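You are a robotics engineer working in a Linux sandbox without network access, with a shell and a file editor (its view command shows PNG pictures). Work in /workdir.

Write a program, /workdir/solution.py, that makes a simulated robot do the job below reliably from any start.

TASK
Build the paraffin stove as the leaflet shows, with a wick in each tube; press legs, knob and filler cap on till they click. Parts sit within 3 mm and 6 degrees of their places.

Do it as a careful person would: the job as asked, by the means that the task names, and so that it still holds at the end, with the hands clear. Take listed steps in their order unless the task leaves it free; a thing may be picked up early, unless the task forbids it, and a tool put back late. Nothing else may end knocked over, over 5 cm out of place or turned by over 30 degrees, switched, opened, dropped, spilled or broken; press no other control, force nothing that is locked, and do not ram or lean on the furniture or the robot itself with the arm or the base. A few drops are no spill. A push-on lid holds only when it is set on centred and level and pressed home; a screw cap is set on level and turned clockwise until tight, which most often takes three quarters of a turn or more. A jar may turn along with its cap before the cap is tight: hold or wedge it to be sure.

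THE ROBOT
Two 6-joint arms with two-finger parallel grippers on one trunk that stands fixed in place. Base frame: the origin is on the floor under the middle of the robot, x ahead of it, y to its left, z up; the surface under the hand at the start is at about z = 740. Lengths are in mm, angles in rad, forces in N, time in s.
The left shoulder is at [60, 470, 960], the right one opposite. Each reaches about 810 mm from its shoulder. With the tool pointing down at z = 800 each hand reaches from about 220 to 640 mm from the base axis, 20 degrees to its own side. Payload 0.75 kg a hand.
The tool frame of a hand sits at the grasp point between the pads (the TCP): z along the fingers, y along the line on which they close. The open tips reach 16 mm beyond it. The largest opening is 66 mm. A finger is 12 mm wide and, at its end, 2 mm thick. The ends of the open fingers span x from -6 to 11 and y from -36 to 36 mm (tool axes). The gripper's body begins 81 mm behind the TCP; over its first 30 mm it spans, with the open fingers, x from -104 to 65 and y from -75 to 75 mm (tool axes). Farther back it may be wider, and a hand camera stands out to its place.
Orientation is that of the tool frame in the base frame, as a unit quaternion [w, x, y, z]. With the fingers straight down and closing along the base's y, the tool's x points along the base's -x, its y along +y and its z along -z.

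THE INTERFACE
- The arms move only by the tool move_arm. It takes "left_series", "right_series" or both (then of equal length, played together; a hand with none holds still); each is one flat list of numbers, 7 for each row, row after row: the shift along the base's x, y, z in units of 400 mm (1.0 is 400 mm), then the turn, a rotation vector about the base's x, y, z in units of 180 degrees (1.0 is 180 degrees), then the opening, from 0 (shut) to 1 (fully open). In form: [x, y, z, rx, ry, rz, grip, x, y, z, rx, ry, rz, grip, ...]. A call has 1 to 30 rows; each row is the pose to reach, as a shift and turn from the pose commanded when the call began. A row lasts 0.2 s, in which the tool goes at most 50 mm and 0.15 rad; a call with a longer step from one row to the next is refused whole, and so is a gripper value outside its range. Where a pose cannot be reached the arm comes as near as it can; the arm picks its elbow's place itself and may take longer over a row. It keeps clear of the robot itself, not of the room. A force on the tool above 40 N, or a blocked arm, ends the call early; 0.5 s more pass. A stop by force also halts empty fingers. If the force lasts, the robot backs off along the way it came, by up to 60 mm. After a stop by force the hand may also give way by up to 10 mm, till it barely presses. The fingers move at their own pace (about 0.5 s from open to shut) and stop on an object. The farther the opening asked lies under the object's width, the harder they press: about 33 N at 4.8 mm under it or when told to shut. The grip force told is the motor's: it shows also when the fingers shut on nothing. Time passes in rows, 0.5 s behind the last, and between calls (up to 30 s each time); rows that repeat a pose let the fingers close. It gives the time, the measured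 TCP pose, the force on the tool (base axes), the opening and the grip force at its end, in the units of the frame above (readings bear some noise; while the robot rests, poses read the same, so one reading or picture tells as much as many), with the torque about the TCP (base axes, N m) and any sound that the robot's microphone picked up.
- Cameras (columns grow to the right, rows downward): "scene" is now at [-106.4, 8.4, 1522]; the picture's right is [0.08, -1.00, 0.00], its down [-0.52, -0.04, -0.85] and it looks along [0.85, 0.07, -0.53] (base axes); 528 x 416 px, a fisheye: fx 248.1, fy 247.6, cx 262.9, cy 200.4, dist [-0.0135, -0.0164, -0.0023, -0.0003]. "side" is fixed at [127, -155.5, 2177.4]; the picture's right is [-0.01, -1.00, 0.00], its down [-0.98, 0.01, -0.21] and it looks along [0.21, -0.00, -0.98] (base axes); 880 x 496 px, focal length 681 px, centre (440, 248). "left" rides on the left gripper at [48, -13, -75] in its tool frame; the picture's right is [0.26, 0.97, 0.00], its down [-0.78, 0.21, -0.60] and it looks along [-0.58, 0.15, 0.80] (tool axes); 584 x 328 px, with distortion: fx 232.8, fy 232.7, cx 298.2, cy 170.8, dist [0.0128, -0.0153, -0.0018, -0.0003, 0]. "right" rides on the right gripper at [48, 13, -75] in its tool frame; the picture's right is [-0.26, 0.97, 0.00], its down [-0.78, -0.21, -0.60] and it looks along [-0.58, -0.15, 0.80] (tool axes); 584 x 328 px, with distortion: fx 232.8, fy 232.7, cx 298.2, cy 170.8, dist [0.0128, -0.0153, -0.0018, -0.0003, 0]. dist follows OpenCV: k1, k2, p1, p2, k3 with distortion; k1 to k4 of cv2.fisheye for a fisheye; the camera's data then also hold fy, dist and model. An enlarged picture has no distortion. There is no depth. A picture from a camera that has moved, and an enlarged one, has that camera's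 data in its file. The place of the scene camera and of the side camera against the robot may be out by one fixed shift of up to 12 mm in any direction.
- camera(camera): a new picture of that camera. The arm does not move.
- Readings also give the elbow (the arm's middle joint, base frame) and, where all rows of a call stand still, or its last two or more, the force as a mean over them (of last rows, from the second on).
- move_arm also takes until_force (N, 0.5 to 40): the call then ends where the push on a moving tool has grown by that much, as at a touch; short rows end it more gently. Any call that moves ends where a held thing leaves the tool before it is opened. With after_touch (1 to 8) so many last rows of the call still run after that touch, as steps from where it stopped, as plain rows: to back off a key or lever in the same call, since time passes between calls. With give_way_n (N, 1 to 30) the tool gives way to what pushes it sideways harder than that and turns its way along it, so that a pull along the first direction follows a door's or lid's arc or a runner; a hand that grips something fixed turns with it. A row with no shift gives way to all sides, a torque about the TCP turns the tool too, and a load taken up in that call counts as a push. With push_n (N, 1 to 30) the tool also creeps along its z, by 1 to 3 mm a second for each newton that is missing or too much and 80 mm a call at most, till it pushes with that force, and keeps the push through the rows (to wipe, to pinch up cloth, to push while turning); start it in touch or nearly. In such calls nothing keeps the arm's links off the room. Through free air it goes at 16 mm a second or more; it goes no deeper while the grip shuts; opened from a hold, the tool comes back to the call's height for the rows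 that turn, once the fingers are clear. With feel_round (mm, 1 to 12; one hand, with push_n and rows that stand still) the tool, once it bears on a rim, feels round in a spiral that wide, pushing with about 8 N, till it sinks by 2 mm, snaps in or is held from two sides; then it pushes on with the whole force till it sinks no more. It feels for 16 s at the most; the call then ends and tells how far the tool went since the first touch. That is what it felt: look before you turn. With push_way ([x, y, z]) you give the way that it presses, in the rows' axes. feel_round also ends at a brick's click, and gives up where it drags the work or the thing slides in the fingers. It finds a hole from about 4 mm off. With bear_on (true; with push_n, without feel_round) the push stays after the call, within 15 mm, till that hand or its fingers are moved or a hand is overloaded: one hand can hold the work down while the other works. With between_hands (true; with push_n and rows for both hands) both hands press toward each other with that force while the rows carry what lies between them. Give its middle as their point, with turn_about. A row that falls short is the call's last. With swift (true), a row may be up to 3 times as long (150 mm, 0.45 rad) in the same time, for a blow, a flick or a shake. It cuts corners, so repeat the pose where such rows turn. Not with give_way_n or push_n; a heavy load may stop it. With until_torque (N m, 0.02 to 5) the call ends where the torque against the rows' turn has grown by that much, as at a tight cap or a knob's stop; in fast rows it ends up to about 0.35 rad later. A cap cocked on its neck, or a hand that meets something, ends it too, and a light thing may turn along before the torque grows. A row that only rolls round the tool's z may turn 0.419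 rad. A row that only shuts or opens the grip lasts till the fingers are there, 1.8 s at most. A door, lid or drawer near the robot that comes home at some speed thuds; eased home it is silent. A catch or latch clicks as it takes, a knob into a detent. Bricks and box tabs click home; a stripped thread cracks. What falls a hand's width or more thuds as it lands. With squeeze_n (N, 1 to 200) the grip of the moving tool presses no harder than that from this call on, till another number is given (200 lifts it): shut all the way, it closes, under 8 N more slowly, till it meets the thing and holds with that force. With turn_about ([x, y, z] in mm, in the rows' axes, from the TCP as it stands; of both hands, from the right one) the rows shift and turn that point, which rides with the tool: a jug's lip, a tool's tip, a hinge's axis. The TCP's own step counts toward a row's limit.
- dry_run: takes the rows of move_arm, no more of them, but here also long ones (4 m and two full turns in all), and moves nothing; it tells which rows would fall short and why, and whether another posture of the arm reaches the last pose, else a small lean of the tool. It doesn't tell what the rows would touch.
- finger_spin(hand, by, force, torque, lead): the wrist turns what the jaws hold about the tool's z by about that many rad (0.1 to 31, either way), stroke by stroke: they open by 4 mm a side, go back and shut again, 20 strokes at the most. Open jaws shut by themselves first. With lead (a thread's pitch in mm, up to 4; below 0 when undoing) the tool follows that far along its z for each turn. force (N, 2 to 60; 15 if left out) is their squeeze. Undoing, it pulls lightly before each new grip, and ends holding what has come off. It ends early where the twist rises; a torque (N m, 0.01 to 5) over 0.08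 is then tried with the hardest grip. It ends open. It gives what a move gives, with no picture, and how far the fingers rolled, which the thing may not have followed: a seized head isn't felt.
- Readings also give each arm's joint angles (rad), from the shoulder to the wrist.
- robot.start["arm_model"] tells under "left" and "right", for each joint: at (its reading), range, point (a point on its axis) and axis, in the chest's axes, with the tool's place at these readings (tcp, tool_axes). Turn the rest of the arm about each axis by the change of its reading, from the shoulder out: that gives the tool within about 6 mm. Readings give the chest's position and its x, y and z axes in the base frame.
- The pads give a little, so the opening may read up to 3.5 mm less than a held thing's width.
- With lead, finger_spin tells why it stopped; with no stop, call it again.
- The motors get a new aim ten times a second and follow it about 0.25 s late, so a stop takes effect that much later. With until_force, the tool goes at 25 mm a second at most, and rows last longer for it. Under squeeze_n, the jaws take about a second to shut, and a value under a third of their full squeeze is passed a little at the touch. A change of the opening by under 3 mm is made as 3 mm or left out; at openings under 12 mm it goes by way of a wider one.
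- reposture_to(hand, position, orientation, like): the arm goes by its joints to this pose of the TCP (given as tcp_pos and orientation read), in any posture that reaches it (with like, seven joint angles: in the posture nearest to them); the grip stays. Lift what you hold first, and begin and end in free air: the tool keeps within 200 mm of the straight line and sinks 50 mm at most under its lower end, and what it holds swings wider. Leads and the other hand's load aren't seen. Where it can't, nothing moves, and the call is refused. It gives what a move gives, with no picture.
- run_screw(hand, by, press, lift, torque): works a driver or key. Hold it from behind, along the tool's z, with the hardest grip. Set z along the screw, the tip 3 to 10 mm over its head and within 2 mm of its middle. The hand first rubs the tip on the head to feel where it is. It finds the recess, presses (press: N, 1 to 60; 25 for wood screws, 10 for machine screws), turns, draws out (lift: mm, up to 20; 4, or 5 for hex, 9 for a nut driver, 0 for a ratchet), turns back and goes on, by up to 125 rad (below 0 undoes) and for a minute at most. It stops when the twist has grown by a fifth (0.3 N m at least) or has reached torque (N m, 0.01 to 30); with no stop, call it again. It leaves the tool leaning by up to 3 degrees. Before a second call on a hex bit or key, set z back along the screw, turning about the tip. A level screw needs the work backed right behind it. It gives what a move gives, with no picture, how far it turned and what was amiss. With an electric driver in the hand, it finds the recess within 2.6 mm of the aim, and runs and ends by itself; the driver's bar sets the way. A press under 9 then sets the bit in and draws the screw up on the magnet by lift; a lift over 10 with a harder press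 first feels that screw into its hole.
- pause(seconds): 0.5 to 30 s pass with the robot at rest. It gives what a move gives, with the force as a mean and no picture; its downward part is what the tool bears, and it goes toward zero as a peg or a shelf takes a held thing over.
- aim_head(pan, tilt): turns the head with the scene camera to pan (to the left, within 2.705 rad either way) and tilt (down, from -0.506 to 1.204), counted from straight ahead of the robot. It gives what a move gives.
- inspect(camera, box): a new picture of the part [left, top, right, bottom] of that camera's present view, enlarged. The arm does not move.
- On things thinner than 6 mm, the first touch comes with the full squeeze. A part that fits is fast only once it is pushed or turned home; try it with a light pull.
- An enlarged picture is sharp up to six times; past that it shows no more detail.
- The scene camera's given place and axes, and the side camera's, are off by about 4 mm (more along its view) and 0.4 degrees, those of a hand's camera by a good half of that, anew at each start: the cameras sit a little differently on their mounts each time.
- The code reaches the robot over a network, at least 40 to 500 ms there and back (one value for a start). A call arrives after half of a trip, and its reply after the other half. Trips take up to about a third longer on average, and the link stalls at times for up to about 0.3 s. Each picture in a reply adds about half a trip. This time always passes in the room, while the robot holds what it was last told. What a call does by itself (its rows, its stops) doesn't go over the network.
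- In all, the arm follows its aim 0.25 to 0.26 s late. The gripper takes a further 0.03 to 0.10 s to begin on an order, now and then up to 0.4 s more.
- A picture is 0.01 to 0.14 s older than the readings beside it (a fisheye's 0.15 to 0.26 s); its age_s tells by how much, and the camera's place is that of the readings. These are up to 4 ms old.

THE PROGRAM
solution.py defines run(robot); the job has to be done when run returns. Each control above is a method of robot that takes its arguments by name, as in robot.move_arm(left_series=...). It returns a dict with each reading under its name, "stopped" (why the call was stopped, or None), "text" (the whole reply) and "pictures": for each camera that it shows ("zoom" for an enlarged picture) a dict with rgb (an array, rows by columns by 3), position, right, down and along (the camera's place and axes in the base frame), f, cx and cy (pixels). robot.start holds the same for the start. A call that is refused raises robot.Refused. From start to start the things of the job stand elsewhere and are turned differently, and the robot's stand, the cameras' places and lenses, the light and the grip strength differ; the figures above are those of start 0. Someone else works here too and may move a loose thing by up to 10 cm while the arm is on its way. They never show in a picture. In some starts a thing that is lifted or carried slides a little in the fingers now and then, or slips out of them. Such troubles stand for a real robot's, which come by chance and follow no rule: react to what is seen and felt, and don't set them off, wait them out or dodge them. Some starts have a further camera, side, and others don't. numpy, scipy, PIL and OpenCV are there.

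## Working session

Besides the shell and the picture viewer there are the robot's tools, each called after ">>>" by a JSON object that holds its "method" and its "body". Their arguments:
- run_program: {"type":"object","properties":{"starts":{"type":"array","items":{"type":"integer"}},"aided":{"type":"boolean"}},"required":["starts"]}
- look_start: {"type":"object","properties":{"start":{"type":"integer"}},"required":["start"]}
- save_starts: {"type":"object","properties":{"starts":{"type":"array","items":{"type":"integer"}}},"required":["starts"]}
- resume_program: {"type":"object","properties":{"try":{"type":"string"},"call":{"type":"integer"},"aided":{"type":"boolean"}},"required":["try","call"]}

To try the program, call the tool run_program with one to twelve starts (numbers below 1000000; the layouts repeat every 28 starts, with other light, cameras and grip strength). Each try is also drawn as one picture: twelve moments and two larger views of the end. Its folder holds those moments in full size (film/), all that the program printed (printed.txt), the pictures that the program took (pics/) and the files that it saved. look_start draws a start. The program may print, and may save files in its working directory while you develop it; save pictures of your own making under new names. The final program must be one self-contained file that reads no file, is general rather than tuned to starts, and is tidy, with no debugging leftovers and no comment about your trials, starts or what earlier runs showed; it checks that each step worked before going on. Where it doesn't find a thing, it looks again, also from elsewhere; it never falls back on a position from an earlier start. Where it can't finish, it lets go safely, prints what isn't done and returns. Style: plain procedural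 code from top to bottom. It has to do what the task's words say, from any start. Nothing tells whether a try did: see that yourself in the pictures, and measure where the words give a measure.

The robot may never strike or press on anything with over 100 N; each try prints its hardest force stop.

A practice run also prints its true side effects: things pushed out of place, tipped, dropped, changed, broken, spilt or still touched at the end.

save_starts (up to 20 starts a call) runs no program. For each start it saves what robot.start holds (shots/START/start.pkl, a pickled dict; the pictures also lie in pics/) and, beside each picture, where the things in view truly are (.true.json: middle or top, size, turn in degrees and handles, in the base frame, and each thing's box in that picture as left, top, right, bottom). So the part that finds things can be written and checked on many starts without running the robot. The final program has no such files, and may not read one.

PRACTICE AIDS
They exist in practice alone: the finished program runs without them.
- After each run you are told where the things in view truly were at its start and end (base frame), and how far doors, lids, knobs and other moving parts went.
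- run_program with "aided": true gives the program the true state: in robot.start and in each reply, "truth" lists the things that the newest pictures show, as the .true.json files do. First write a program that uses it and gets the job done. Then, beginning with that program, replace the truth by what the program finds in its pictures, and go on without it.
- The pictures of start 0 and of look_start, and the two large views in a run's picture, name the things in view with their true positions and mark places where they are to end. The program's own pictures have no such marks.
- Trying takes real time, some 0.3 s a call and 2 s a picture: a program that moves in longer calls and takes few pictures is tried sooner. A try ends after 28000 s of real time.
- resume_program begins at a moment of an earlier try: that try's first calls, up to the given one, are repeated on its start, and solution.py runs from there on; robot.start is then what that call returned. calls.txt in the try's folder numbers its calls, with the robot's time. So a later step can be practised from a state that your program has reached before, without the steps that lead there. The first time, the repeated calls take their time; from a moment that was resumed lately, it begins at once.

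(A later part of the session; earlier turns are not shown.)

```bash
cd /workdir; cat src/a_core.py src/f_find.py
```

```text
"""Builds the paraffin stove: filler cap, knob, wicks, sleeves, wind shield, flame spreader, legs and pot stand.

All places are measured by fitting edge models of the parts to the pictures. Both arms are first calibrated on the
tank. One hand then carries a part while the other hand's camera watches it go in. Poses are 4 x 4 matrices in mm.
"""
import cv2
import numpy as np
from scipy.optimize import least_squares
from scipy.spatial.transform import Rotation


class Record:
    """A bundle of named values."""

    def __init__(self, **values):
        vars(self).update(values)


class Trouble(Exception):
    """A step did not work out."""


DEG = np.pi / 180
UP = np.array([0., 0., 1.])
RNG = np.random.default_rng(0)
WORLD = Record(robot=None, arms=[], things=[], built=[], tank=None, board=None, table=None, scene=None,
               scene_fix=np.eye(4), first_tiles=None, tank_guess=None, errors=None, views=[], worker=None,
               current=None, doubtful=False)


# ---------------------------------------------------------------- poses

def shift(x, y=None, z=None):
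    p = np.asarray(x, float) if y is None else np.stack(np.broadcast_arrays(x, y, z), -1)
    T = np.tile(np.eye(4), p.shape[:-1] + (1, 1))
    T[..., :3, 3] = p
    return T


def spin(axis, angle):
    angle = np.asarray(angle, float)
    T = np.tile(np.eye(4), angle.shape + (1, 1))
    i, j = (axis + 1) % 3, (axis + 2) % 3
    T[..., i, i] = T[..., j, j] = np.cos(angle)
    T[..., j, i] = np.sin(angle)
    T[..., i, j] = -np.sin(angle)
    return T


def twist(x, pivot=np.zeros(3)):
    """Turns by the rotation vector x[3:] about the pivot and shifts by x[:3]."""
    T = np.eye(4)
    T[:3, :3] = Rotation.from_rotvec(x[3:]).as_matrix()
    T[:3, 3] = x[:3] + pivot - T[:3, :3] @ pivot
    return T


def gap(A, B, point=np.zeros(3)):
    """Shift of a body's point and turn of the body on the way from pose B to pose A."""
    return np.r_[carry(A, point) - carry(B, point), Rotation.from_matrix(A[:3, :3] @ B[:3, :3].T).as_rotvec()]


def inv(T):
    return np.linalg.inv(T)


def carry(T, points):
    points = np.asarray(points, float)
    if points.ndim == 1:
        return T[..., :3, :3] @ points + T[..., :3, 3]
    return points @ np.swapaxes(T[..., :3, :3], -1, -2) + T[..., None, :3, 3]


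def norm(v):
    return np.linalg.norm(v, axis=-1)


def unit(v):
    return v / (norm(v)[..., None] + 1e-12)


def polar(radius, angle, z=0.):
    return np.stack(np.broadcast_arrays(radius * np.cos(angle), radius * np.sin(angle), z), -1)


def swing(a, b, pivot):
    """The smallest turn about the pivot that takes direction a to direction b."""
    axis = np.cross(a, b)
    return twist(np.r_[0, 0, 0, unit(axis) * np.arctan2(norm(axis), a @ b)], pivot)


# ---------------------------------------------------------------- arm kinematics

JOINTS = [0, 1, 3, 4, 5, 6]
LOWEST = np.array([-1.9, -1.3, 0.35, -2.7, -1.75, -2.95])
HIGHEST = np.array([1.9, 1.15, 2.9, 2.7, 2.0, 2.95])
ELBOW = np.array([59.55, 0., 300.])
FOREARM, HAND, LONGEST = 300., 199.74, 592.
PAD = np.array([4., 0., 10.])
STIFFNESS = np.array([157., 200., 350., 50., 117., 25.])
LEVERS = np.array([600., 650., 450., 150., 250., 100.])


def links(arm, q):
    """Upper arm, forearm and tool as the robot itself reckons them."""
    q = np.asarray(q)
    upper = shift(arm.shoulder) @ spin(2, q[..., 0]) @ spin(1, q[..., 1])
    fore = upper @ shift(ELBOW) @ spin(1, q[..., 2])
    wrist = fore @ shift(FOREARM * UP) @ spin(2, q[..., 3]) @ spin(1, q[..., 4]) @ spin(2, q[..., 5])
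    return upper, fore, wrist @ shift(HAND * UP)


def tool_pose(arm, q=None):
    """Where the tool truly is."""
    return arm.base @ links(arm, (arm.q if q is None else q) + arm.offset)[2]


def solve_read(arm, T, bend):
    """Joint angles for tool poses as the robot reckons them; bend is the sign of the wrist's pitch."""
    w = carry(T, -HAND * UP) - arm.shoulder
    d, upper = np.minimum(norm(w), 605.), norm(ELBOW)
    lean = np.arctan2(norm(w[..., :2]), w[..., 2])
    q1 = np.arctan2(w[..., 1], w[..., 0])
    q2 = lean - np.arccos(np.clip((upper ** 2 + d * d - FOREARM ** 2) / (2 * upper * d), -1, 1))
    q2 = q2 - np.arctan2(ELBOW[0], ELBOW[2])
    q3 = lean + np.arccos(np.clip((FOREARM ** 2 + d * d - upper ** 2) / (2 * FOREARM * d), -1, 1)) - q2
    M = spin(1, -q2 - q3) @ spin(2, -q1) @ T
    return np.stack([q1, q2, q3, np.arctan2(bend * M[..., 1, 2], bend * M[..., 0, 2]),
                     bend * np.arccos(np.clip(M[..., 2, 2], -1, 1)),
                     np.arctan2(bend * M[..., 2, 1], -bend * M[..., 2, 0])], -1)


def solve(arm, T, bend=None):
    """Joint angles that bring the tool truly to T."""
    bend = np.sign(arm.q[4] + arm.offset[4]) if bend is None else bend
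    return solve_read(arm, inv(arm.base) @ T, bend) - arm.offset


def stretch(q):
    """Distance from shoulder to wrist."""
    fold = q[..., 2] - np.arctan2(ELBOW[0], ELBOW[2])
    return np.sqrt(ELBOW @ ELBOW + FOREARM ** 2 + 2 * norm(ELBOW) * FOREARM * np.cos(fold))


def reachable(q, spare=0.):
    inside = ((q > LOWEST + spare) & (q < HIGHEST - spare)).all(-1)
    return inside & (stretch(q) < LONGEST - 100 * spare) & (np.abs(q[..., 4]) > 0.17 + spare)


def jacobian(arm, q, point=np.zeros(3)):
    here = links(arm, q)[2]
    return np.array([gap(T, here, point) for T in links(arm, q + 1e-5 * np.eye(6))[2]]).T * 1e5


# ---------------------------------------------------------------- finding things

BOARD_TOP = 752.
UPRIGHT = [np.eye(4)]
PARTS = (('wick rack', WICK_RACK), ('leg rack', LEG_RACK), ('pot stand', STAND), ('wind shield', SHIELD),
         ('outer sleeve', OUTER), ('inner sleeve', INNER), ('flame spreader', SPREADER), ('filler cap', CAP),
         ('knob', KNOB))
HEAD_AIMS = ((0., 0.9), (0.2, 0.8), (-0.2, 0.8))


def add_thing(name, shape, pose=None):
    WORLD.things.append(Record(name=name, shape=shape, pose=pose, last=None, not_at=[], arm=None, hold=None, failures=0,
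                               detours=0, missed=False, home=None, examined=False, fast=False, tumbled=shape is KNOB,
                               handled=False, guesses=[], news=[]))
    return WORLD.things[-1]


def flip(shape):
    return shift(0, 0, shape.height) @ spin(0, np.pi)


def lying(shape):
    """The ways in which a part can lie on its side, whichever end is which."""
    side = shift(-shape.height / 2, 0, shape.radius) @ spin(1, np.pi / 2)
    turns = np.arange(0, np.pi, np.clip(4 / shape.height, 0.1, 0.4)) if shape.height > 0.8 * shape.radius else []
    return [spin(2, a) @ side for a in turns]


def stances(shape):
    """The ways in which a part can rest on a level surface: upright, on its head and on its side."""
    return UPRIGHT + [flip(shape)] * (shape not in REVERSIBLE) + lying(shape)


def sweep(shape, stance, pic, area, others, most):
    """Likely places of the model in the area (x0, x1, y0, y1), standing as in the given pose."""
    cell = max(0.1 * (camera_pose(pic)[2, 3] - stance[2, 3]), 35)
    found = []
    for x in np.arange(area[0] + cell / 2, area[1] + cell / 2, cell):
        for y in np.arange(area[2] + cell / 2, area[3] + cell / 2, cell):
            T = shift(x, y, 0) @ stance
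            if not in_frame(pic, pixels(pic, carry(T, shape.middle)), -20):
                continue
            s = sightings(shape, T, pic, others)
            if len(s.uv) < 10:
                continue
            blur, stride = (3 if shape.radius * s.scale > 20 else 1.5), len(s.uv) // 90 + 1
            steps = np.arange(-cell / 2, cell / 2, blur / s.scale)
            moves = np.dstack(np.meshgrid(steps, steps)).reshape(-1, 2)
            uv = s.uv[::stride] + np.tensordot(moves, s.J[::stride, :, :2], (-1, -1))
            merit = edge_score(pic, uv, s.normals[::stride], blur).mean(-1) * len(s.uv) / (len(s.uv) + 15)
            if shape.colour:
                inside = pixels(pic, carry(T, core(shape))) + (moves @ s.J[:, :, :2].mean(0).T)[:, None]
                merit += 2 * tint(shape, pic, inside).mean(-1)
            found += [(merit[i], shift(*moves[i], 0) @ T, pic) for i in np.argsort(-merit)[:20]]
    return distinct(found, shape, most)


def distinct(found, shape, most):
    best, spacing = [], max(10, 0.3 * shape.radius)
    for entry in sorted(found, key=lambda f: -f[0]):
        if len(best) < most and all(norm(carry(entry[1] - b[1], shape.middle)) > spacing for b in best):
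            best.append(entry)
    return best


def judge(shape, seen):
    """A fit's worth by its edges, by how much of it shows, and by its colour."""
    inside = carry(seen.pose, core(shape))
    colour = np.mean([np.sort(tint(shape, s.pic, pixels(s.pic, inside)))[3:].mean() for s in seen.seen])
    return seen.score * seen.count / (seen.count + 8) * min(4 * seen.seen[0].share, 1) + min(3 * colour, colour)


def vacant(points, thing):
    """Which points lie outside all other things, where a part could be."""
    free = distance(points, room(thing, WORLD.board)) > -1
    for t in WORLD.things:
        if t.pose is not None and not t.arm and t.shape in (TANK, INNER, OUTER, SHIELD) and t is not thing:
            p = carry(inv(t.pose), points)
            free &= (norm(p[..., :2]) > min(t.shape.radius, 105)) | (p[..., 2] > t.shape.height)
    return free


def grounded(shape, seen):
    """A fit's pose, slid along the line of sight till the part just rests on the board or the table."""
    ray = unit(camera_pose(seen.seen[0].pic)[:3, 3] - carry(seen.pose, shape.middle))
    moves = np.outer(np.arange(-8, 12, 0.5), ray)
    floor = pack([(BOARD, WORLD.board.pose), (TABLE, WORLD.table.pose)])
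    first = np.argmax(distance(carry(seen.pose, shape.beads) + moves[:, None], floor).min(1) > -0.2)
    return shift(moves[first]) @ seen.pose if first else seen.pose


def resting_ways(thing):
    """How the thing may stand or lie on the board, and how far it may be off from that."""
    if thing.shape in (WICK_RACK, LEG_RACK):
        return UPRIGHT, slack([5, 5, 0.3], [0.1, 0.1, 2])
    if thing.shape is STAND:
        levels = (12,) if thing.last is None else (8, 22, 36)
        ways = [shift(0, 0, level) @ spin(2, a * DEG) for level in levels for a in range(-60, 60, 15)]
        return ways, slack([5, 5, 1], [0.5, 0.5, 5]) if thing.last is None else slack(6, 6)
    tumbled = thing.tumbled or thing.shape in SLENDER or len(thing.not_at) > 1
    ways = [shift(0, 0, -3) @ way for way in (stances(thing.shape) if tumbled else UPRIGHT)]
    return ways, slack([5, 5, 4], 18 if thing.shape.height < 30 else 12)


def search(thing, tiles, least, shunned=()):
    """Looks for the thing within the tiles (picture, area), and notes its place if a fit is worth that much."""
    shape, others, best = thing.shape, screens(thing, margin=2.5), None
    ways, doubt = resting_ways(thing)
    floor = WORLD.board.pose.copy()
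    floor[:2, 3] = 0

    def possible(T):
        middle = carry(T, shape.middle)
        return (vacant(middle, thing) and all(norm(middle - p) > 12 for p in shunned)
                and sum(evidence(shape, T, pic, others) for pic in thing.news) > -2.5)

    found = [entry for pic, area in tiles for way in ways for entry in sweep(shape, floor @ way, pic, area, others, 4)]
    for _, T, pic in distinct([f for f in found if possible(f[1])], shape, 5):
        seen = fit(shape, T, doubt, [pic], others)
        if seen.count and judge(shape, seen) > least and possible(seen.pose):
            least, best = judge(shape, seen), seen
    if best:
        thing.pose = best.pose if shape in (WICK_RACK, LEG_RACK, STAND) else grounded(shape, best)
        stock(thing)
    return best is not None


def rests(shape, poses, solids):
    """In which of the poses the part rests on the solids without sinking in; a rod needs both halves borne."""
    above = carry(poses, shape.middle)[:, 2] > WORLD.board.pose[2, 3] - 14
    if shape not in SLENDER:
        return above & (np.abs(distance(carry(poses, shape.beads), solids).min(-1)) < 4)
    gaps = distance(carry(poses, np.outer(np.linspace(3, shape.height - 3, 20), UP)), solids) - shape.radius
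    return above & (gaps.min(-1) > -4) & (np.maximum(gaps[:, :11].min(-1), gaps[:, 9:].min(-1)) < 4)


def look_alikes(shape, pose, eye):
    """Poses that give much the same picture: nearer and farther, and for a rod slid along and leaning."""
    middle, poses = carry(pose, shape.middle), pose[None]
    ray = unit(eye - middle)
    if shape in SLENDER:
        across = unit(np.cross(ray, pose[:3, 2]))
        leans = np.array([twist(np.r_[0, 0, 0, across * a], middle) for a in np.arange(-1.3, 1.3, 12 / shape.height)])
        poses = (leans[:, None] @ pose @ shift(0, 0, np.linspace(-0.4, 0.4, 11) * shape.height)).reshape(-1, 4, 4)
    return (shift(np.outer(np.arange(-84, 85, 4), ray))[:, None] @ poses).reshape(-1, 4, 4)


def evidence(shape, T, pic, others):
    """How far the new edges in a picture speak for the part in this pose; below 0 they speak against it."""
    s = sightings(shape, T, pic, others)
    if not len(s.uv):
        return 0.
    colour = np.sort(tint(shape, pic, pixels(pic, carry(T, core(shape)))))[3:].mean() - 0.12 * bool(shape.colour)
    return (edge_score(pic, s.uv, s.normals, 3) - 0.22 + 2 * colour) @ s.lengths


def search_fallen(thing, tiles):
    """Looks for a part that fell by what is new in the view; it may lie on the stove or lean on a rack. One view
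    leaves its depth open, so all poses that suit it are kept as guesses."""
    shape, others, solids, cart = thing.shape, screens(thing), room(thing), pack([(CART, np.eye(4))])
    ways, doubt = resting_ways(thing)
    floor, (x, y) = WORLD.board.pose.copy(), WORLD.tank.pose[:2, 3]
    floor[:2, 3] = 0
    found, rated, thing.news = [], [], []
    for (pic, area), (before, _) in zip(tiles, WORLD.first_tiles):
        pic = new_edges(pic, before)
        known = [(uv, 4) for part in WORLD.built for uv in sightings(part.shape, part.pose, pic, screens(part)).uv]
        for uv, radius in known + [(pixels(pic, p), 25 + shape.height / 3) for p in thing.not_at]:
            cv2.circle(pic.fields['thin'], uv.round().astype(int).tolist(), int(radius), (0, 0), -1)
        thing.news.append(pic)
        for level, reach in (0, 0), (60, 130), (130, 80):
            where = (x - reach, x + reach, y - reach, y + reach) if level else area
            found += [f for way in ways for f in sweep(shape, shift(level * UP) @ floor @ way, pic, where, cart, 4)]
    for _, T, pic in distinct(found, shape, 10):
        poses = look_alikes(shape, fit(shape, T, doubt, [pic], cart).pose, camera_pose(pic)[:3, 3])
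        rated += [(evidence(shape, T, pic, others), T) for T in poses[rests(shape, poses, solids)]]
    thing.guesses, ends = [], [[0, 0, 0], shape.height * UP]
    DBG.best = sorted([(round(w, 1), carry(T, shape.middle).round().tolist()) for w, T in rated])[::-1][:300]  #DBG
    for worth, T in sorted(rated, key=lambda r: -r[0]):
        apart_by = [norm(carry(T - guess, ends)).max() for guess in thing.guesses]
        if worth > 1.5 and len(apart_by) < 30 and (not apart_by or min(apart_by) > 8 and apart_by[0] < 60 + shape.height):
            thing.guesses.append(T)
    if thing.guesses:
        thing.pose = thing.guesses[0]
    else:
        thing.not_at = []
    return bool(thing.guesses)


def stock(thing):
    """Adds what comes with a thing: the wicks or legs in a rack, the battens under the pot stand."""
    for rack, name, shape, holes in (WICK_RACK, 'wick', WICK, WICK_HOLES), (LEG_RACK, 'leg', LEG, LEG_HOLES):
        for x, y in holes if thing.shape is rack else ():
            add_thing(name, shape, thing.pose @ shift(x, y, 0))
    if thing.shape is STAND and thing.last is None:
        add_thing('battens', BATTENS, thing.pose)


def work_area(x0=-270, x1=240, y0=-510, y1=420):
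    x, y = WORLD.board.pose[:2, 3]
    return x + x0, x + x1, y + y0, y + y1


def overview():
    """Enlarged pictures from the scene camera that together cover the work area."""
    tiles = []
    for x0, x1 in (-270, -50), (-50, 240):
        for y0, y1 in (-510, -200), (-200, 110), (110, 420):
            area = work_area(x0, x1, y0, y1)
            corners = [[x, y, WORLD.board.pose[2, 3] + z] for x in area[:2] for y in area[2:] for z in (0, 60)]
            tiles.append((zoom(None, corners, 30), area))
    return tiles


def stove():
    """The tank with all that sits on it, as one model in the tank's frame."""
    solids, rings, sides, wires = [], [], [], []
    for part in WORLD.built:
        shape, T = part.shape, inv(WORLD.tank.pose) @ part.pose

        def at(z):
            return carry(T, z * UP)

        solids += [(T @ S, half, inner) for S, half, inner in shape.solids]
        rings += [(r, at(z)[2], *carry(T, [x, y, z])[:2]) for r, z, x, y in shape.rings]
        sides += [(r, at(low)[2], at(high)[2], *carry(T, [x, y, high])[:2]) for r, low, high, x, y in shape.sides]
        wires += [(r, at(z)[2], *at(z)[:2]) for r, z, _, _ in shape.wires]
    return model(solids, rings, sides, TANK.lines, wires)


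def move_stove(pose):
    change = pose @ inv(WORLD.tank.pose)
    for part in WORLD.built:
        part.pose = change @ part.pose


def find_stove():
    """Finds the tank and what sits on it by the scene camera, anywhere on the board; turns the head if need be."""
    shape, level, others = stove(), WORLD.tank.pose[2, 3], pack([(CART, np.eye(4))])
    doubt = slack([6, 6, 0.1 if WORLD.doubtful else 3], [0.3, 0.3, 5])
    for pan, tilt in HEAD_AIMS:
        take(WORLD.robot.aim_head(pan=pan, tilt=tilt))
        WORLD.scene = photograph(None)
        pic = zoom(None, [[x, y, level] for x in (330, 680) for y in (-330, 330)], 10)
        for _, T, _ in sweep(shape, shift(0, 0, level), pic, (345, 680, -320, 320), others, 3):
            close = zoom(None, carry(T, shape.middle), 140)
            close.doubt = 0.1 if WORLD.doubtful else close.doubt
            fits = [fit(shape, T @ spin(2, turn * DEG), doubt, [close], others) for turn in range(-45, 46, 15)]
            seen = max(fits, key=lambda s: s.score)
            if seen.score > 0.45:
                WORLD.doubtful = False
                return move_stove(swing(seen.pose[:3, 2], UP, carry(seen.pose, shape.middle)) @ seen.pose)
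    raise Trouble('the tank was not found')


def survey():
    """Notes where the board, the racks and the parts are, as far as the scene camera can see them."""
    tiles = overview()
    WORLD.board.pose = fit(BOARD, WORLD.board.pose, slack([8, 8, 0.1], [0.01, 0.01, 1]), [pic for pic, _ in tiles],
                           screens()).pose
    if not any(t.handled and t.pose is None for t in WORLD.things):
        WORLD.first_tiles = tiles
    for thing in [t for t in WORLD.things if t.pose is None]:
        if thing.handled:
            search_fallen(thing, tiles)
        else:
            search(thing, tiles, 0.35, thing.not_at)


def visible(points, pic, camera, others):
    ahead = carry(inv(camera), points)[:, 2] > 40
    return ahead & in_frame(pic, pixels(pic, points, camera), 15) & ~blocked(points, camera[:3, 3], others)


def scout(thing):
    """Searches with the hands' cameras: first where the scene camera cannot see, and where the thing last was."""
    x0, x1, y0, y1 = work_area(x1=200)
    level = WORLD.board.pose[2, 3] + 8
    spots = np.array([(x, y, level) for x in np.arange(x0 + 30, x1, 18) for y in np.arange(y0, y1, 18)])
    others = screens(thing)
    spots = spots[vacant(spots, thing) & (distance(spots, others) > 6)]
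    weights = np.where(blocked(spots, camera_pose(WORLD.scene)[:3, 3], others), 1, 0.03)
    weights *= np.where(spots[:, 0] < WORLD.tank.pose[0, 3] + 70, 1, 0.1)
    if thing.last is not None:
        weights += np.exp(-norm(spots[:, :2] - thing.last[:2]) / 60)
    for _ in range(12):
        options = []
        for target in RNG.choice(spots, 10, p=weights / weights.sum()):
            for arm in [a for a in WORLD.arms if not a.load]:
                for q in lookouts(arm, target, (230, 340), (0, 40 * DEG), count=150, spare=60)[:3]:
                    camera = tool_pose(arm, q) @ arm.mount
                    shown = visible(spots, arm.whole, camera, others) & (norm(spots - target) < 170)
                    options.append((weights[shown].sum(), arm, q, shown))
        if not options:
            continue
        _, arm, q, shown = max(options, key=lambda o: o[0])
        travel(arm, q)
        open_wide(arm)
        low, high = spots[shown].min(0) - 9, spots[shown].max(0) + 9
        pic = zoom(arm, spots[shown], 20 + thing.shape.radius / 2)
        if search(thing, [(pic, (low[0], high[0], low[1], high[1]))], 0.42):
            return
        weights[shown] *= 0.02
    raise Trouble(f'the {thing.name} was not found')


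def find_missing():
    """Looks for whatever is missing: by the scene camera with the arms out of its view, then by the hands'."""
    if WORLD.doubtful or any(t.pose is None for t in WORLD.things):
        for arm in WORLD.arms:
            park(arm, insist=False)
        if WORLD.doubtful:
            find_stove()
        survey()
    for thing in [t for t in WORLD.things if t.pose is None]:
        scout(thing)


def begin(robot):
    """Raises both arms out of the view and takes stock of the table."""
    WORLD.robot = robot
    WORLD.arms = [make_arm(side, robot.start) for side in ('left', 'right')]
    for arm in WORLD.arms:
        arm.whole = develop(robot.start['pictures'][arm.side], arm)
        find_mount(arm, arm.whole)
    for arm in WORLD.arms:
        hop(arm, np.r_[arm.q[0], arm.rest[1:3], arm.q[3:]])
        hop(arm, arm.rest)
    WORLD.tank = add_thing('tank', TANK, shift(0, 0, BOARD_TOP))
    WORLD.built = [WORLD.tank]
    find_stove()
    WORLD.board, WORLD.table = add_thing('board', BOARD, WORLD.tank.pose), add_thing('table', TABLE, WORLD.tank.pose)
    for name, shape in PARTS:
        add_thing(name, shape)
    survey()
```

```bash
cd /workdir; cat src/g_plan.py src/i_main.py
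```

```text
# ---------------------------------------------------------------- planning grips

def grips_on(shape, spots, tilts):
    """Grips (tool pose, thickness, merit) at the spots (azimuth, radius, height, thickness, demerit), with the tool
    leaning by the tilts, of which the first is best. What may lie flat has further grips with the very fingertips,
    the knob also by its ends, and the pot stand by its faces."""
    options = [(spot, (0, tilt, roll), 0) for spot in spots for tilt in tilts for roll in (0, 180)]
    if shape in SLENDER + (KNOB,):
        depth = min(shape.radius - 1.2, 4)
        options += [(spots[0], (0, tilt, roll), 6 - (depth - 5.5 * abs(np.cos(tilt * DEG))) / np.sin(tilt * DEG))
                    for tilt in (45, 55, 65, 77, 90, 105, 120) for roll in (0, 180)]
    if shape is KNOB:
        options += [((0, 0, 12, 24, 1), (0, tilt, roll), 0) for tilt in (80, 90, 100) for roll in (90, 270)]
    if shape is STAND:
        options += [((a, 84, 2, 4, -4.5), (way, 90, roll), 0)
                    for a in range(0, 120, 8) for way in (-115, -90, -65) for roll in (90, 270)]
    return [(spin(2, a * DEG) @ shift(0, r, h) @ heading(*np.radians(angles)) @ shift(-PAD - back * UP), thickness,
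             -abs(abs(angles[1]) - tilts[0]) / 20 - demerit - min(3 * back, 4))
            for (a, r, h, thickness, demerit), angles, back in options]


def handling(shape, spots, tilts, lift, start, hovers, entry, weight, short=0., aside=0., forces=(), symmetry=24):
    """How a part is handled. It is lifted by lift and brought to start mm over its seat, from aside where the burner
    is in the way. It is watched at the hovers, engages at entry, is pressed with those forces and is let go at short.
    The small parts can also be gripped with the fingers barely open."""
    solids, options = pack([(shape, np.eye(4))]), []
    for grip, thickness, merit in grips_on(shape, spots, tilts):
        opened = FINGERS + np.outer(np.sign(FINGERS[:, 1]), [0, min(thickness + 13, 66) / 2, 0, 0])
        balls = np.vstack([opened, GRIPPER])
        if (distance(carry(grip, balls[:, :3]), solids) - balls[:, 3]).min() > 2:
            options += [(grip, thickness, merit - (13 - extra) / 3, min(thickness + extra, 66))
                        for extra in ((13, 6) if shape in SMALL else (13,))]
    grips, widths, merit, openings = map(np.array, zip(*options))
    shape.craft = Record(grips=grips, widths=widths, merit=merit, openings=openings, lift=lift, start=start,
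                         hovers=hovers, entry=entry, weight=weight, short=short, aside=aside, forces=forces,
                         turns=spin(2, np.arange(symmetry) * 2 * np.pi / symmetry))


FORCES = (11, 16, 20, 24, 27, 30)
LEANS = (0, 15, -15, 28, -28, 40, -40, 50, -50, 60, -60)
handling(KNOB, [(0, 0, 14, 19, 0)], (45, 0, 15, 30, 55, 65, 75, 85, 95, 110, 135), 50, 45, [24], 14, 0.1, forces=FORCES)
handling(CAP, [(0, 0, 11, 29, 0), (0, 0, 14, 29, 3)], (20, 0, 10, 30, 40, 50, 60, 70, 135), 50, 23, [21], 11.5, 0.3,
         aside=35, forces=FORCES[:3])
handling(WICK, [(0, 0, 73, 8, 0)], (60, 20, 30, 40, 50, 70, 80), 60, 101, [76], 66, 0.05, short=10, symmetry=60)
handling(INNER, [(0, 0, 66, 56, 0)], (50, 20, 30, 40, 60, 70, 80), 50, 53, [28], 9, 0.6)
handling(OUTER, [(0, 48.6, 79, 2, 0), (0, 48.6, 83, 2, 2)], LEANS, 50, 102, [100, 20], 6, 1.1)
handling(SHIELD, [(0, 69.2, 81, 2, 0), (0, 69.2, 85, 2, 2)], LEANS, 50, 107, [105, 20], 6, 1.6)
handling(SPREADER, [(0, 0, 21, 14, 0)], (30, 0, 15, 40, 50, 60, 70), 50, 43, [18], 8, 0.8)
handling(LEG, [(0, 0, 161, 10, 0), (0, 0, 167, 10, 4), (0, 0, 175, 7.5, 9)], (60, 30, 40, 50, 70, 80, 90),
         70, 54, [32], 22, 1., forces=FORCES, symmetry=48)
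handling(STAND, [(a, 78, h, 44, demerit) for a in range(0, 120, 8) for h, demerit in ((-3.5, -2), (-1, 0), (3, 14))],
         LEANS, 50, 42, [20], 11, 4., symmetry=3)


def ways_round(thing):
    """The turns of a part about itself for which its grips serve as well, and the skew of each in degrees: a small
    part that lies flat may be met askew, since the jaws turn it."""
    shape, pose, turns = thing.shape, pose_of(thing), thing.shape.craft.turns
    if thing.arm or abs(pose[2, 2]) > 0.7 or shape is STAND:
        return turns, np.zeros(len(turns))
    turns = spin(2, np.arctan2(-pose[2, 1], -pose[2, 0])) @ turns
    if shape in REVERSIBLE:
        turns = np.vstack([turns, turns @ flip(shape)])
    if shape not in SMALL:
        return turns, np.zeros(len(turns))
    turns = np.vstack([turns[:1] @ spin(2, np.radians([-8, 8])), turns[:5], turns[-4:]])
    skews = np.array([0, -14, 14, -28, 28])
    middle = carry(pose, shape.middle)
    yaws = np.array([inv(pose) @ twist(np.r_[0, 0, 0, UP * skew * DEG], middle) @ pose for skew in skews])
    return (yaws[:, None] @ turns).reshape(-1, 4, 4), np.repeat(np.abs(skews), len(turns))


def pick_stroke(grasp, shape):
    """Tool poses from the first look to the lifted part; a small part is lifted partly back the way the hand came."""
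    way = unit(UP - 2 * (shape in SMALL) * grasp[..., :3, 2] * [1, 1, 0] / 3)
    return np.stack([grasp @ shift(0, 0, -70), grasp @ shift(0, 0, -25), grasp, shift(20 * way) @ grasp,
                     shift(shape.craft.lift * way) @ grasp], -3)


def place_stroke(seat, grips, craft):
    """Tool poses from above the seat to where the empty hand is clear again."""
    home = seat @ craft.turns @ grips[:, None]
    start = craft.start * UP + craft.aside * unit((seat - WORLD.tank.pose)[:3, 3] * [1, 1, 0])
    low = shift(craft.short * UP) @ home
    return np.stack([shift(start) @ home, shift(min(craft.hovers[0], craft.short + 50) * UP) @ home,
                     low, low @ shift(0, 0, -20), low @ shift(0, 0, -55)], -3)


def rate(arm, strokes, solids, openings, needs, ease=0.04, alone=True):
    """Joint angles for the strokes (by grip and turn), with either bend of the wrist, and how roomy and easy each
    is. Needs is the room wanted at each pose of a stroke; 0 lets the fingertips come close to the board."""
    q = np.stack([solve(arm, strokes, bend) for bend in (1, -1)], -3)
    merit = np.full(q.shape[:-2], -np.inf)
    able = reachable(q, ease).all(-1) & (np.abs(np.diff(q, axis=-2)).max((-1, -2)) < 0.9)
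    good, openings = q[able], np.broadcast_to(np.expand_dims(openings, -1), able.shape)[able]
    if len(good):
        spare = np.full(len(good), 8.)
        for i in 2, 0, 4, 1, 3:
            left = spare > -1.5
            if left.any():
                least = clearance(arm, good[left, i], solids, width=openings[left], alone=alone)
                spare[left] = np.minimum(spare[left], least - needs[i] if needs[i] else 2.5 * least)
        strain = (np.maximum(stretch(good) - 555, 0) / 8 + 10 * np.maximum(0.55 - np.abs(good[..., 4]), 0)
                  + 2 * np.maximum(np.abs(good[..., 3]) - 1.3, 0)).max(-1)
        roominess = np.interp(spare, [-1.5, 0, 1, 3, 8], [-12, -7, -4.5, -2.2, 0.3])
        merit[able] = np.where(spare > -1.5, roominess - strain, -np.inf)
    return q.reshape(len(strokes), -1, 5, 6), merit.reshape(len(strokes), -1)


def rate_places(arm, thing, seat, grips, widths):
    craft, held = thing.shape.craft, thing.arm is arm
    needs = np.array([12, 4, 3, 3, 12]) - 1.5 * held
    needs[2] *= seat[2, 3] > WORLD.board.pose[2, 3] + 35
    openings = np.minimum(widths + 10, 63)[:, None]
    return rate(arm, place_stroke(seat, grips, craft), room(thing), openings, needs, -0.02 if held else 0.04)


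def plan_place(thing, seat):
    """The best postures for bringing a held part to the seat, or None."""
    places, merit = rate_places(thing.arm, thing, seat, inv(thing.hold)[None], np.array([thing.arm.width + 1]))
    merit = merit[0] - 0.8 * norm(places[0, :, 0, 3:] - thing.arm.q[3:])
    return Record(merit=merit.max(), postures=places[0, merit.argmax()]) if merit.max() > -np.inf else None


def rate_picks(thing):
    """For each free hand, the grips in which it can pick the part up, with the best few postures for each."""
    craft, (turns, skews), options = thing.shape.craft, ways_round(thing), []
    strokes = pick_stroke(pose_of(thing) @ turns @ craft.grips[:, None], thing.shape)
    openings = craft.openings[:, None] + 0.28 * skews
    for arm in [a for a in WORLD.arms if a is not thing.arm]:
        picks, merit = rate(arm, strokes, room(thing, margin=2), openings, (10, 3, 0, 2, 8), alone=not thing.arm)
        merit = merit + craft.merit[:, None] - np.repeat(skews, 2) / 7
        usable = np.nonzero(merit.max(1) > -np.inf)[0]
        if len(usable):
            best = usable[:, None], np.argsort(-merit[usable], 1)[:, :16]
            pads, lenses = (carry(strokes[best[0], best[1] // 2, i], p) for i, p in ((2, PAD), (1, arm.mount[:3, 3])))
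            view = distance(np.linspace(0.88 * pads + 0.12 * lenses, lenses, 14), screens(thing)).min(0)
            options.append(Record(arm=arm, usable=usable, picks=picks[best], skews=skews[best[1] // 2],
                                  merit=merit[best] - np.interp(view, [3, 12], [7, 0])))
    return options


def plan_transfer(thing, seat, options=None):
    """The best hand, grip and postures for picking the part up on its way to the seat, or None."""
    craft, best = thing.shape.craft, None
    for option in rate_picks(thing) if options is None else options:
        grips, widths = craft.grips[option.usable], craft.widths[option.usable]
        places, place_merit = rate_places(option.arm, thing, seat, grips, widths)
        swirl = norm(option.picks[:, :, None, 4, 3:] - places[:, None, :, 0, 3:])
        merit = option.merit[:, :, None] + place_merit[:, None] - 0.8 * swirl + (option.arm is WORLD.worker)
        merit += RNG.normal(0, min(0.7 * thing.failures, 2), option.merit.shape)[..., None]
        g, i, _ = np.unravel_index(merit.argmax(), merit.shape)
        if merit.max() > (best.merit if best else -np.inf):
            k = option.usable[g]
            best = Record(merit=merit.max(), thing=thing, arm=option.arm, grip=craft.grips[k], width=craft.widths[k],
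                          pick=option.picks[g, i], skew=option.skews[g, i],
                          opening=craft.openings[k] + 0.28 * option.skews[g, i])
    return best


def free_places(thing):
    """Poses in which the part could rest on the board, clear of everything else; for the pot stand, its battens."""
    shape, others = thing.shape, room(thing, WORLD.board, WORLD.table)
    if shape is STAND:
        yield from (t.pose @ spin(2, a * DEG) for t in WORLD.things if t.shape is BATTENS for a in range(0, 120, 10))
    ways = lying(shape) if shape in SLENDER else UPRIGHT * 12 + lying(shape) * (shape in SMALL)
    for _ in range(600):
        place = shift(RNG.uniform(-190, 120), RNG.uniform(-360, 360), 0) @ ways[RNG.integers(len(ways))]
        beads = carry(place, shape.beads)
        on_board = (beads[:, :2] > [-200, -370]).all() and (beads[:, :2] < [130, 370]).all()
        if on_board and distance(carry(WORLD.board.pose, beads), others).min() > 18:
            yield WORLD.board.pose @ place


def onward_merit(thing, place, seat):
    """How well the part could be taken from that place to its seat."""
    pose, arm = thing.pose, thing.arm
    thing.pose, thing.arm = place, None
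    plan = plan_transfer(thing, seat)
    thing.pose, thing.arm = pose, arm
    return plan.merit if plan else -45 + 5 * place[2, 2]


def plan_stopover(thing, seat):
    """The best of some places on the board where the part can be set down for a better grip, or None."""
    plans, best, options = [], None, None if thing.arm else rate_picks(thing)
    for place in free_places(thing):
        plan = plan_place(thing, place) if thing.arm else plan_transfer(thing, place, options)
        if plan:
            plan.place = place
            plans.append(plan)
        if len(plans) == 24:
            break
    for plan in sorted(plans, key=lambda p: -p.merit)[:12]:
        if best is None or plan.merit - 5 > best.total:
            plan.total = plan.merit + (0 if seat is None else onward_merit(thing, plan.place, seat))
            best = plan if best is None or plan.total > best.total else best
    return best


def place_in_air(shape):
    top = RNG.uniform([280, -120, 1040], [420, 120, 1110])
    return shift(top - shape.height * UP) @ spin(2, RNG.uniform(0, 2 * np.pi))


def plan_offer(thing, seat):
    """The best way to pick the part up for handing it over to a hand that reaches its seat, or None. On a sleeve
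    the giver has to lean well aside, to leave room for the taker."""
    craft, options = thing.shape.craft, rate_picks(thing)
    for option in options:
        option.merit += rate_places(other(option.arm), thing, seat, craft.grips, craft.widths)[1].max()
        if thing.shape is not STAND:
            option.merit += 1.5 - 20 * (-craft.grips[option.usable, 2, 2:3] > 0.8)
    plans = [plan_transfer(thing, place_in_air(thing.shape), options) for _ in range(10)]
    return max(filter(None, plans), key=lambda p: p.merit, default=None)


def plan_meeting(thing, seat):
    """The posture in which the held part is best offered to the other hand."""
    giver, now, options = thing.arm, thing.arm.q, []
    for _ in range(12 if thing.shape is STAND else 30):
        there = plan_place(thing, place_in_air(thing.shape))
        if there:
            giver.q = there.postures[2]
            onward = plan_transfer(thing, seat)
            giver.q = now
            options += [(there.merit + onward.merit, there.postures[2])] if onward else []
    if not options:
        raise Trouble(f'the {thing.name} cannot be handed over')
    return max(options, key=lambda option: option[0])[1]


# ---------------------------------------------------------------- the job

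STEPS = ([('filler cap', shift(*NECK, 62.5)), ('knob', shift(*PIN, 88))]
         + [('wick', shift(*TUBES[i], 62)) for i in (7, 0, 6, 1, 5, 2, 4, 3)]
         + [(name, shift(0, 0, 126)) for name in ('inner sleeve', 'outer sleeve', 'wind shield')]
         + [('flame spreader', shift(0, 0, 203))] + [('leg', shift(*p, 62)) for p in SOCKETS]
         + [('pot stand', shift(0, 0, 227.5))])
ATTEMPTS = 10


def setbacks():
    """What may go wrong in a step: a check fails, a call is refused, or a fit has no solution."""
    return Trouble, WORLD.robot.Refused, ValueError


def prepare():
    """Calibrates both arms and the scene camera on the tank; starts over if the tank is moved meanwhile."""
    for _ in range(3):
        WORLD.tank_guess, WORLD.errors, WORLD.views = WORLD.tank.pose, np.zeros(40), []
        try:
            for arm in WORLD.arms:
                calibrate(arm)
                park(arm)
            return align_scene()
        except setbacks() as trouble:
            print('trying again:', trouble)
            for arm in WORLD.arms:
                park(arm)
            find_stove()
    raise Trouble('the arms could not be calibrated')


def loose(name):
    return [t for t in WORLD.things if t.name == name and t not in WORLD.built]


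def seat_for(name, nominal):
    """The seat in the base frame; the flame spreader's follows the inner sleeve half way."""
    seat = WORLD.tank.pose @ nominal
    for part in WORLD.built:
        if name == 'flame spreader' and part.shape is INNER:
            seat[:2, 3] = (seat[:2, 3] + carry(part.pose, INNER.height * UP)[:2]) / 2
    return seat


def fetch(choices, seat):
    """Takes the handiest of these parts into a hand. Of like parts a hand prefers those on its own side, which leaves
    the others to the other hand. Where no good grip serves for the seat too, it returns the step that will change
    the grip."""
    plans = []
    for thing in sorted(choices, key=lambda t: t.tumbled):
        if thing.tumbled and any(plan.merit > -8 for plan in plans):
            break
        WORLD.current = thing
        if not thing.examined and (thing.tumbled or thing.shape is CAP):
            examine(thing)
        plans += filter(None, [plan_transfer(thing, seat)])
    middle = np.mean([t.pose[1, 3] for t in choices])
    best, detour = max(plans, default=None, key=lambda p: p.merit - 2 * p.thing.failures
                       + (p.thing.pose[1, 3] - middle) * p.arm.shoulder[1] / 12000), None
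    thing = best.thing if best else thing
    if best is None or best.merit < (-8.5 if thing.shape in WIDE else -12):
        plan, step = plan_offer(thing, seat) if thing.shape in WIDE else None, hand_over
        if plan is None and thing.shape is not STAND:
            plan, step = plan_stopover(thing, seat), set_down
        if plan and (best is None or plan.merit > best.merit + 5 + 4 * thing.detours):
            best, detour = plan, step
    if best is None:
        thing.examined = False
        examine(thing)
        raise Trouble(f'the {thing.name} cannot be gripped where it is')
    WORLD.current = thing
    pick_up(best)
    return detour


def back_off():
    """Takes the hands out of tight spots; a part that has clicked stays where it is."""
    for arm in WORLD.arms:
        try:
            if arm.load and arm.load.fast:
                release(arm)
            withdraw(arm)
        except setbacks() as trouble:
            print('while backing off:', trouble)


def attempt(name, nominal):
    """One go at a part, from wherever it is; tells whether the part then sits in its place."""
    find_missing()
    thing, detour = WORLD.current, None
    if thing and not thing.arm and not thing.shape.craft.forces and in_place(thing, seat_for(name, nominal)):
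        return seated(thing, seat_for(name, nominal))
    if thing is None or thing.arm is None:
        in_the_way = [t for t in loose(name) if norm((t.pose - WORLD.tank.pose)[:2, 3]) < TANK.radius]
        detour = fetch(in_the_way or loose(name), seat_for(name, nominal))
    follow_stove()
    seat, thing = seat_for(name, nominal), WORLD.current
    plan = plan_place(thing, seat) if not detour and thing.failures % 4 < 3 else None
    if plan:
        put_in(thing, seat, plan.postures)
        return thing.fast if thing.shape.craft.forces else seated(thing, seat)
    thing.detours += 1
    detour = detour or (hand_over if thing.shape is STAND else set_down)
    detour(thing, seat)
    return False


def install(name, nominal):
    """Fits one part, and starts over if a step fails."""
    WORLD.current = None
    for _ in range(ATTEMPTS):
        try:
            done = attempt(name, nominal)
        except setbacks() as trouble:
            print('trying again:', trouble)
            back_off()
            done = WORLD.current is not None and WORLD.current.fast
        thing = WORLD.current
        if done:
            if thing.fast or thing.shape is WICK:
                thing.pose = seat_for(name, nominal)
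            return WORLD.built.append(thing)
        if thing:
            thing.failures += 1
    raise Trouble(f'the {name} could not be fitted')


def clear_away():
    """Sets down what a hand still holds and takes both hands away."""
    back_off()
    for arm in WORLD.arms if WORLD.board else ():
        try:
            if arm.load:
                set_down(arm.load, None)
            park(arm)
        except setbacks() as trouble:
            print('while clearing away:', trouble)


def run(robot):
    steps = list(STEPS)
    try:
        begin(robot)
        prepare()
        while steps:
            install(*steps[0])
            steps.pop(0)
        print('the stove is built')
    except setbacks() as trouble:
        print(f'stopped: {trouble}; not fitted:', ', '.join(name for name, _ in steps))
    clear_away()
```

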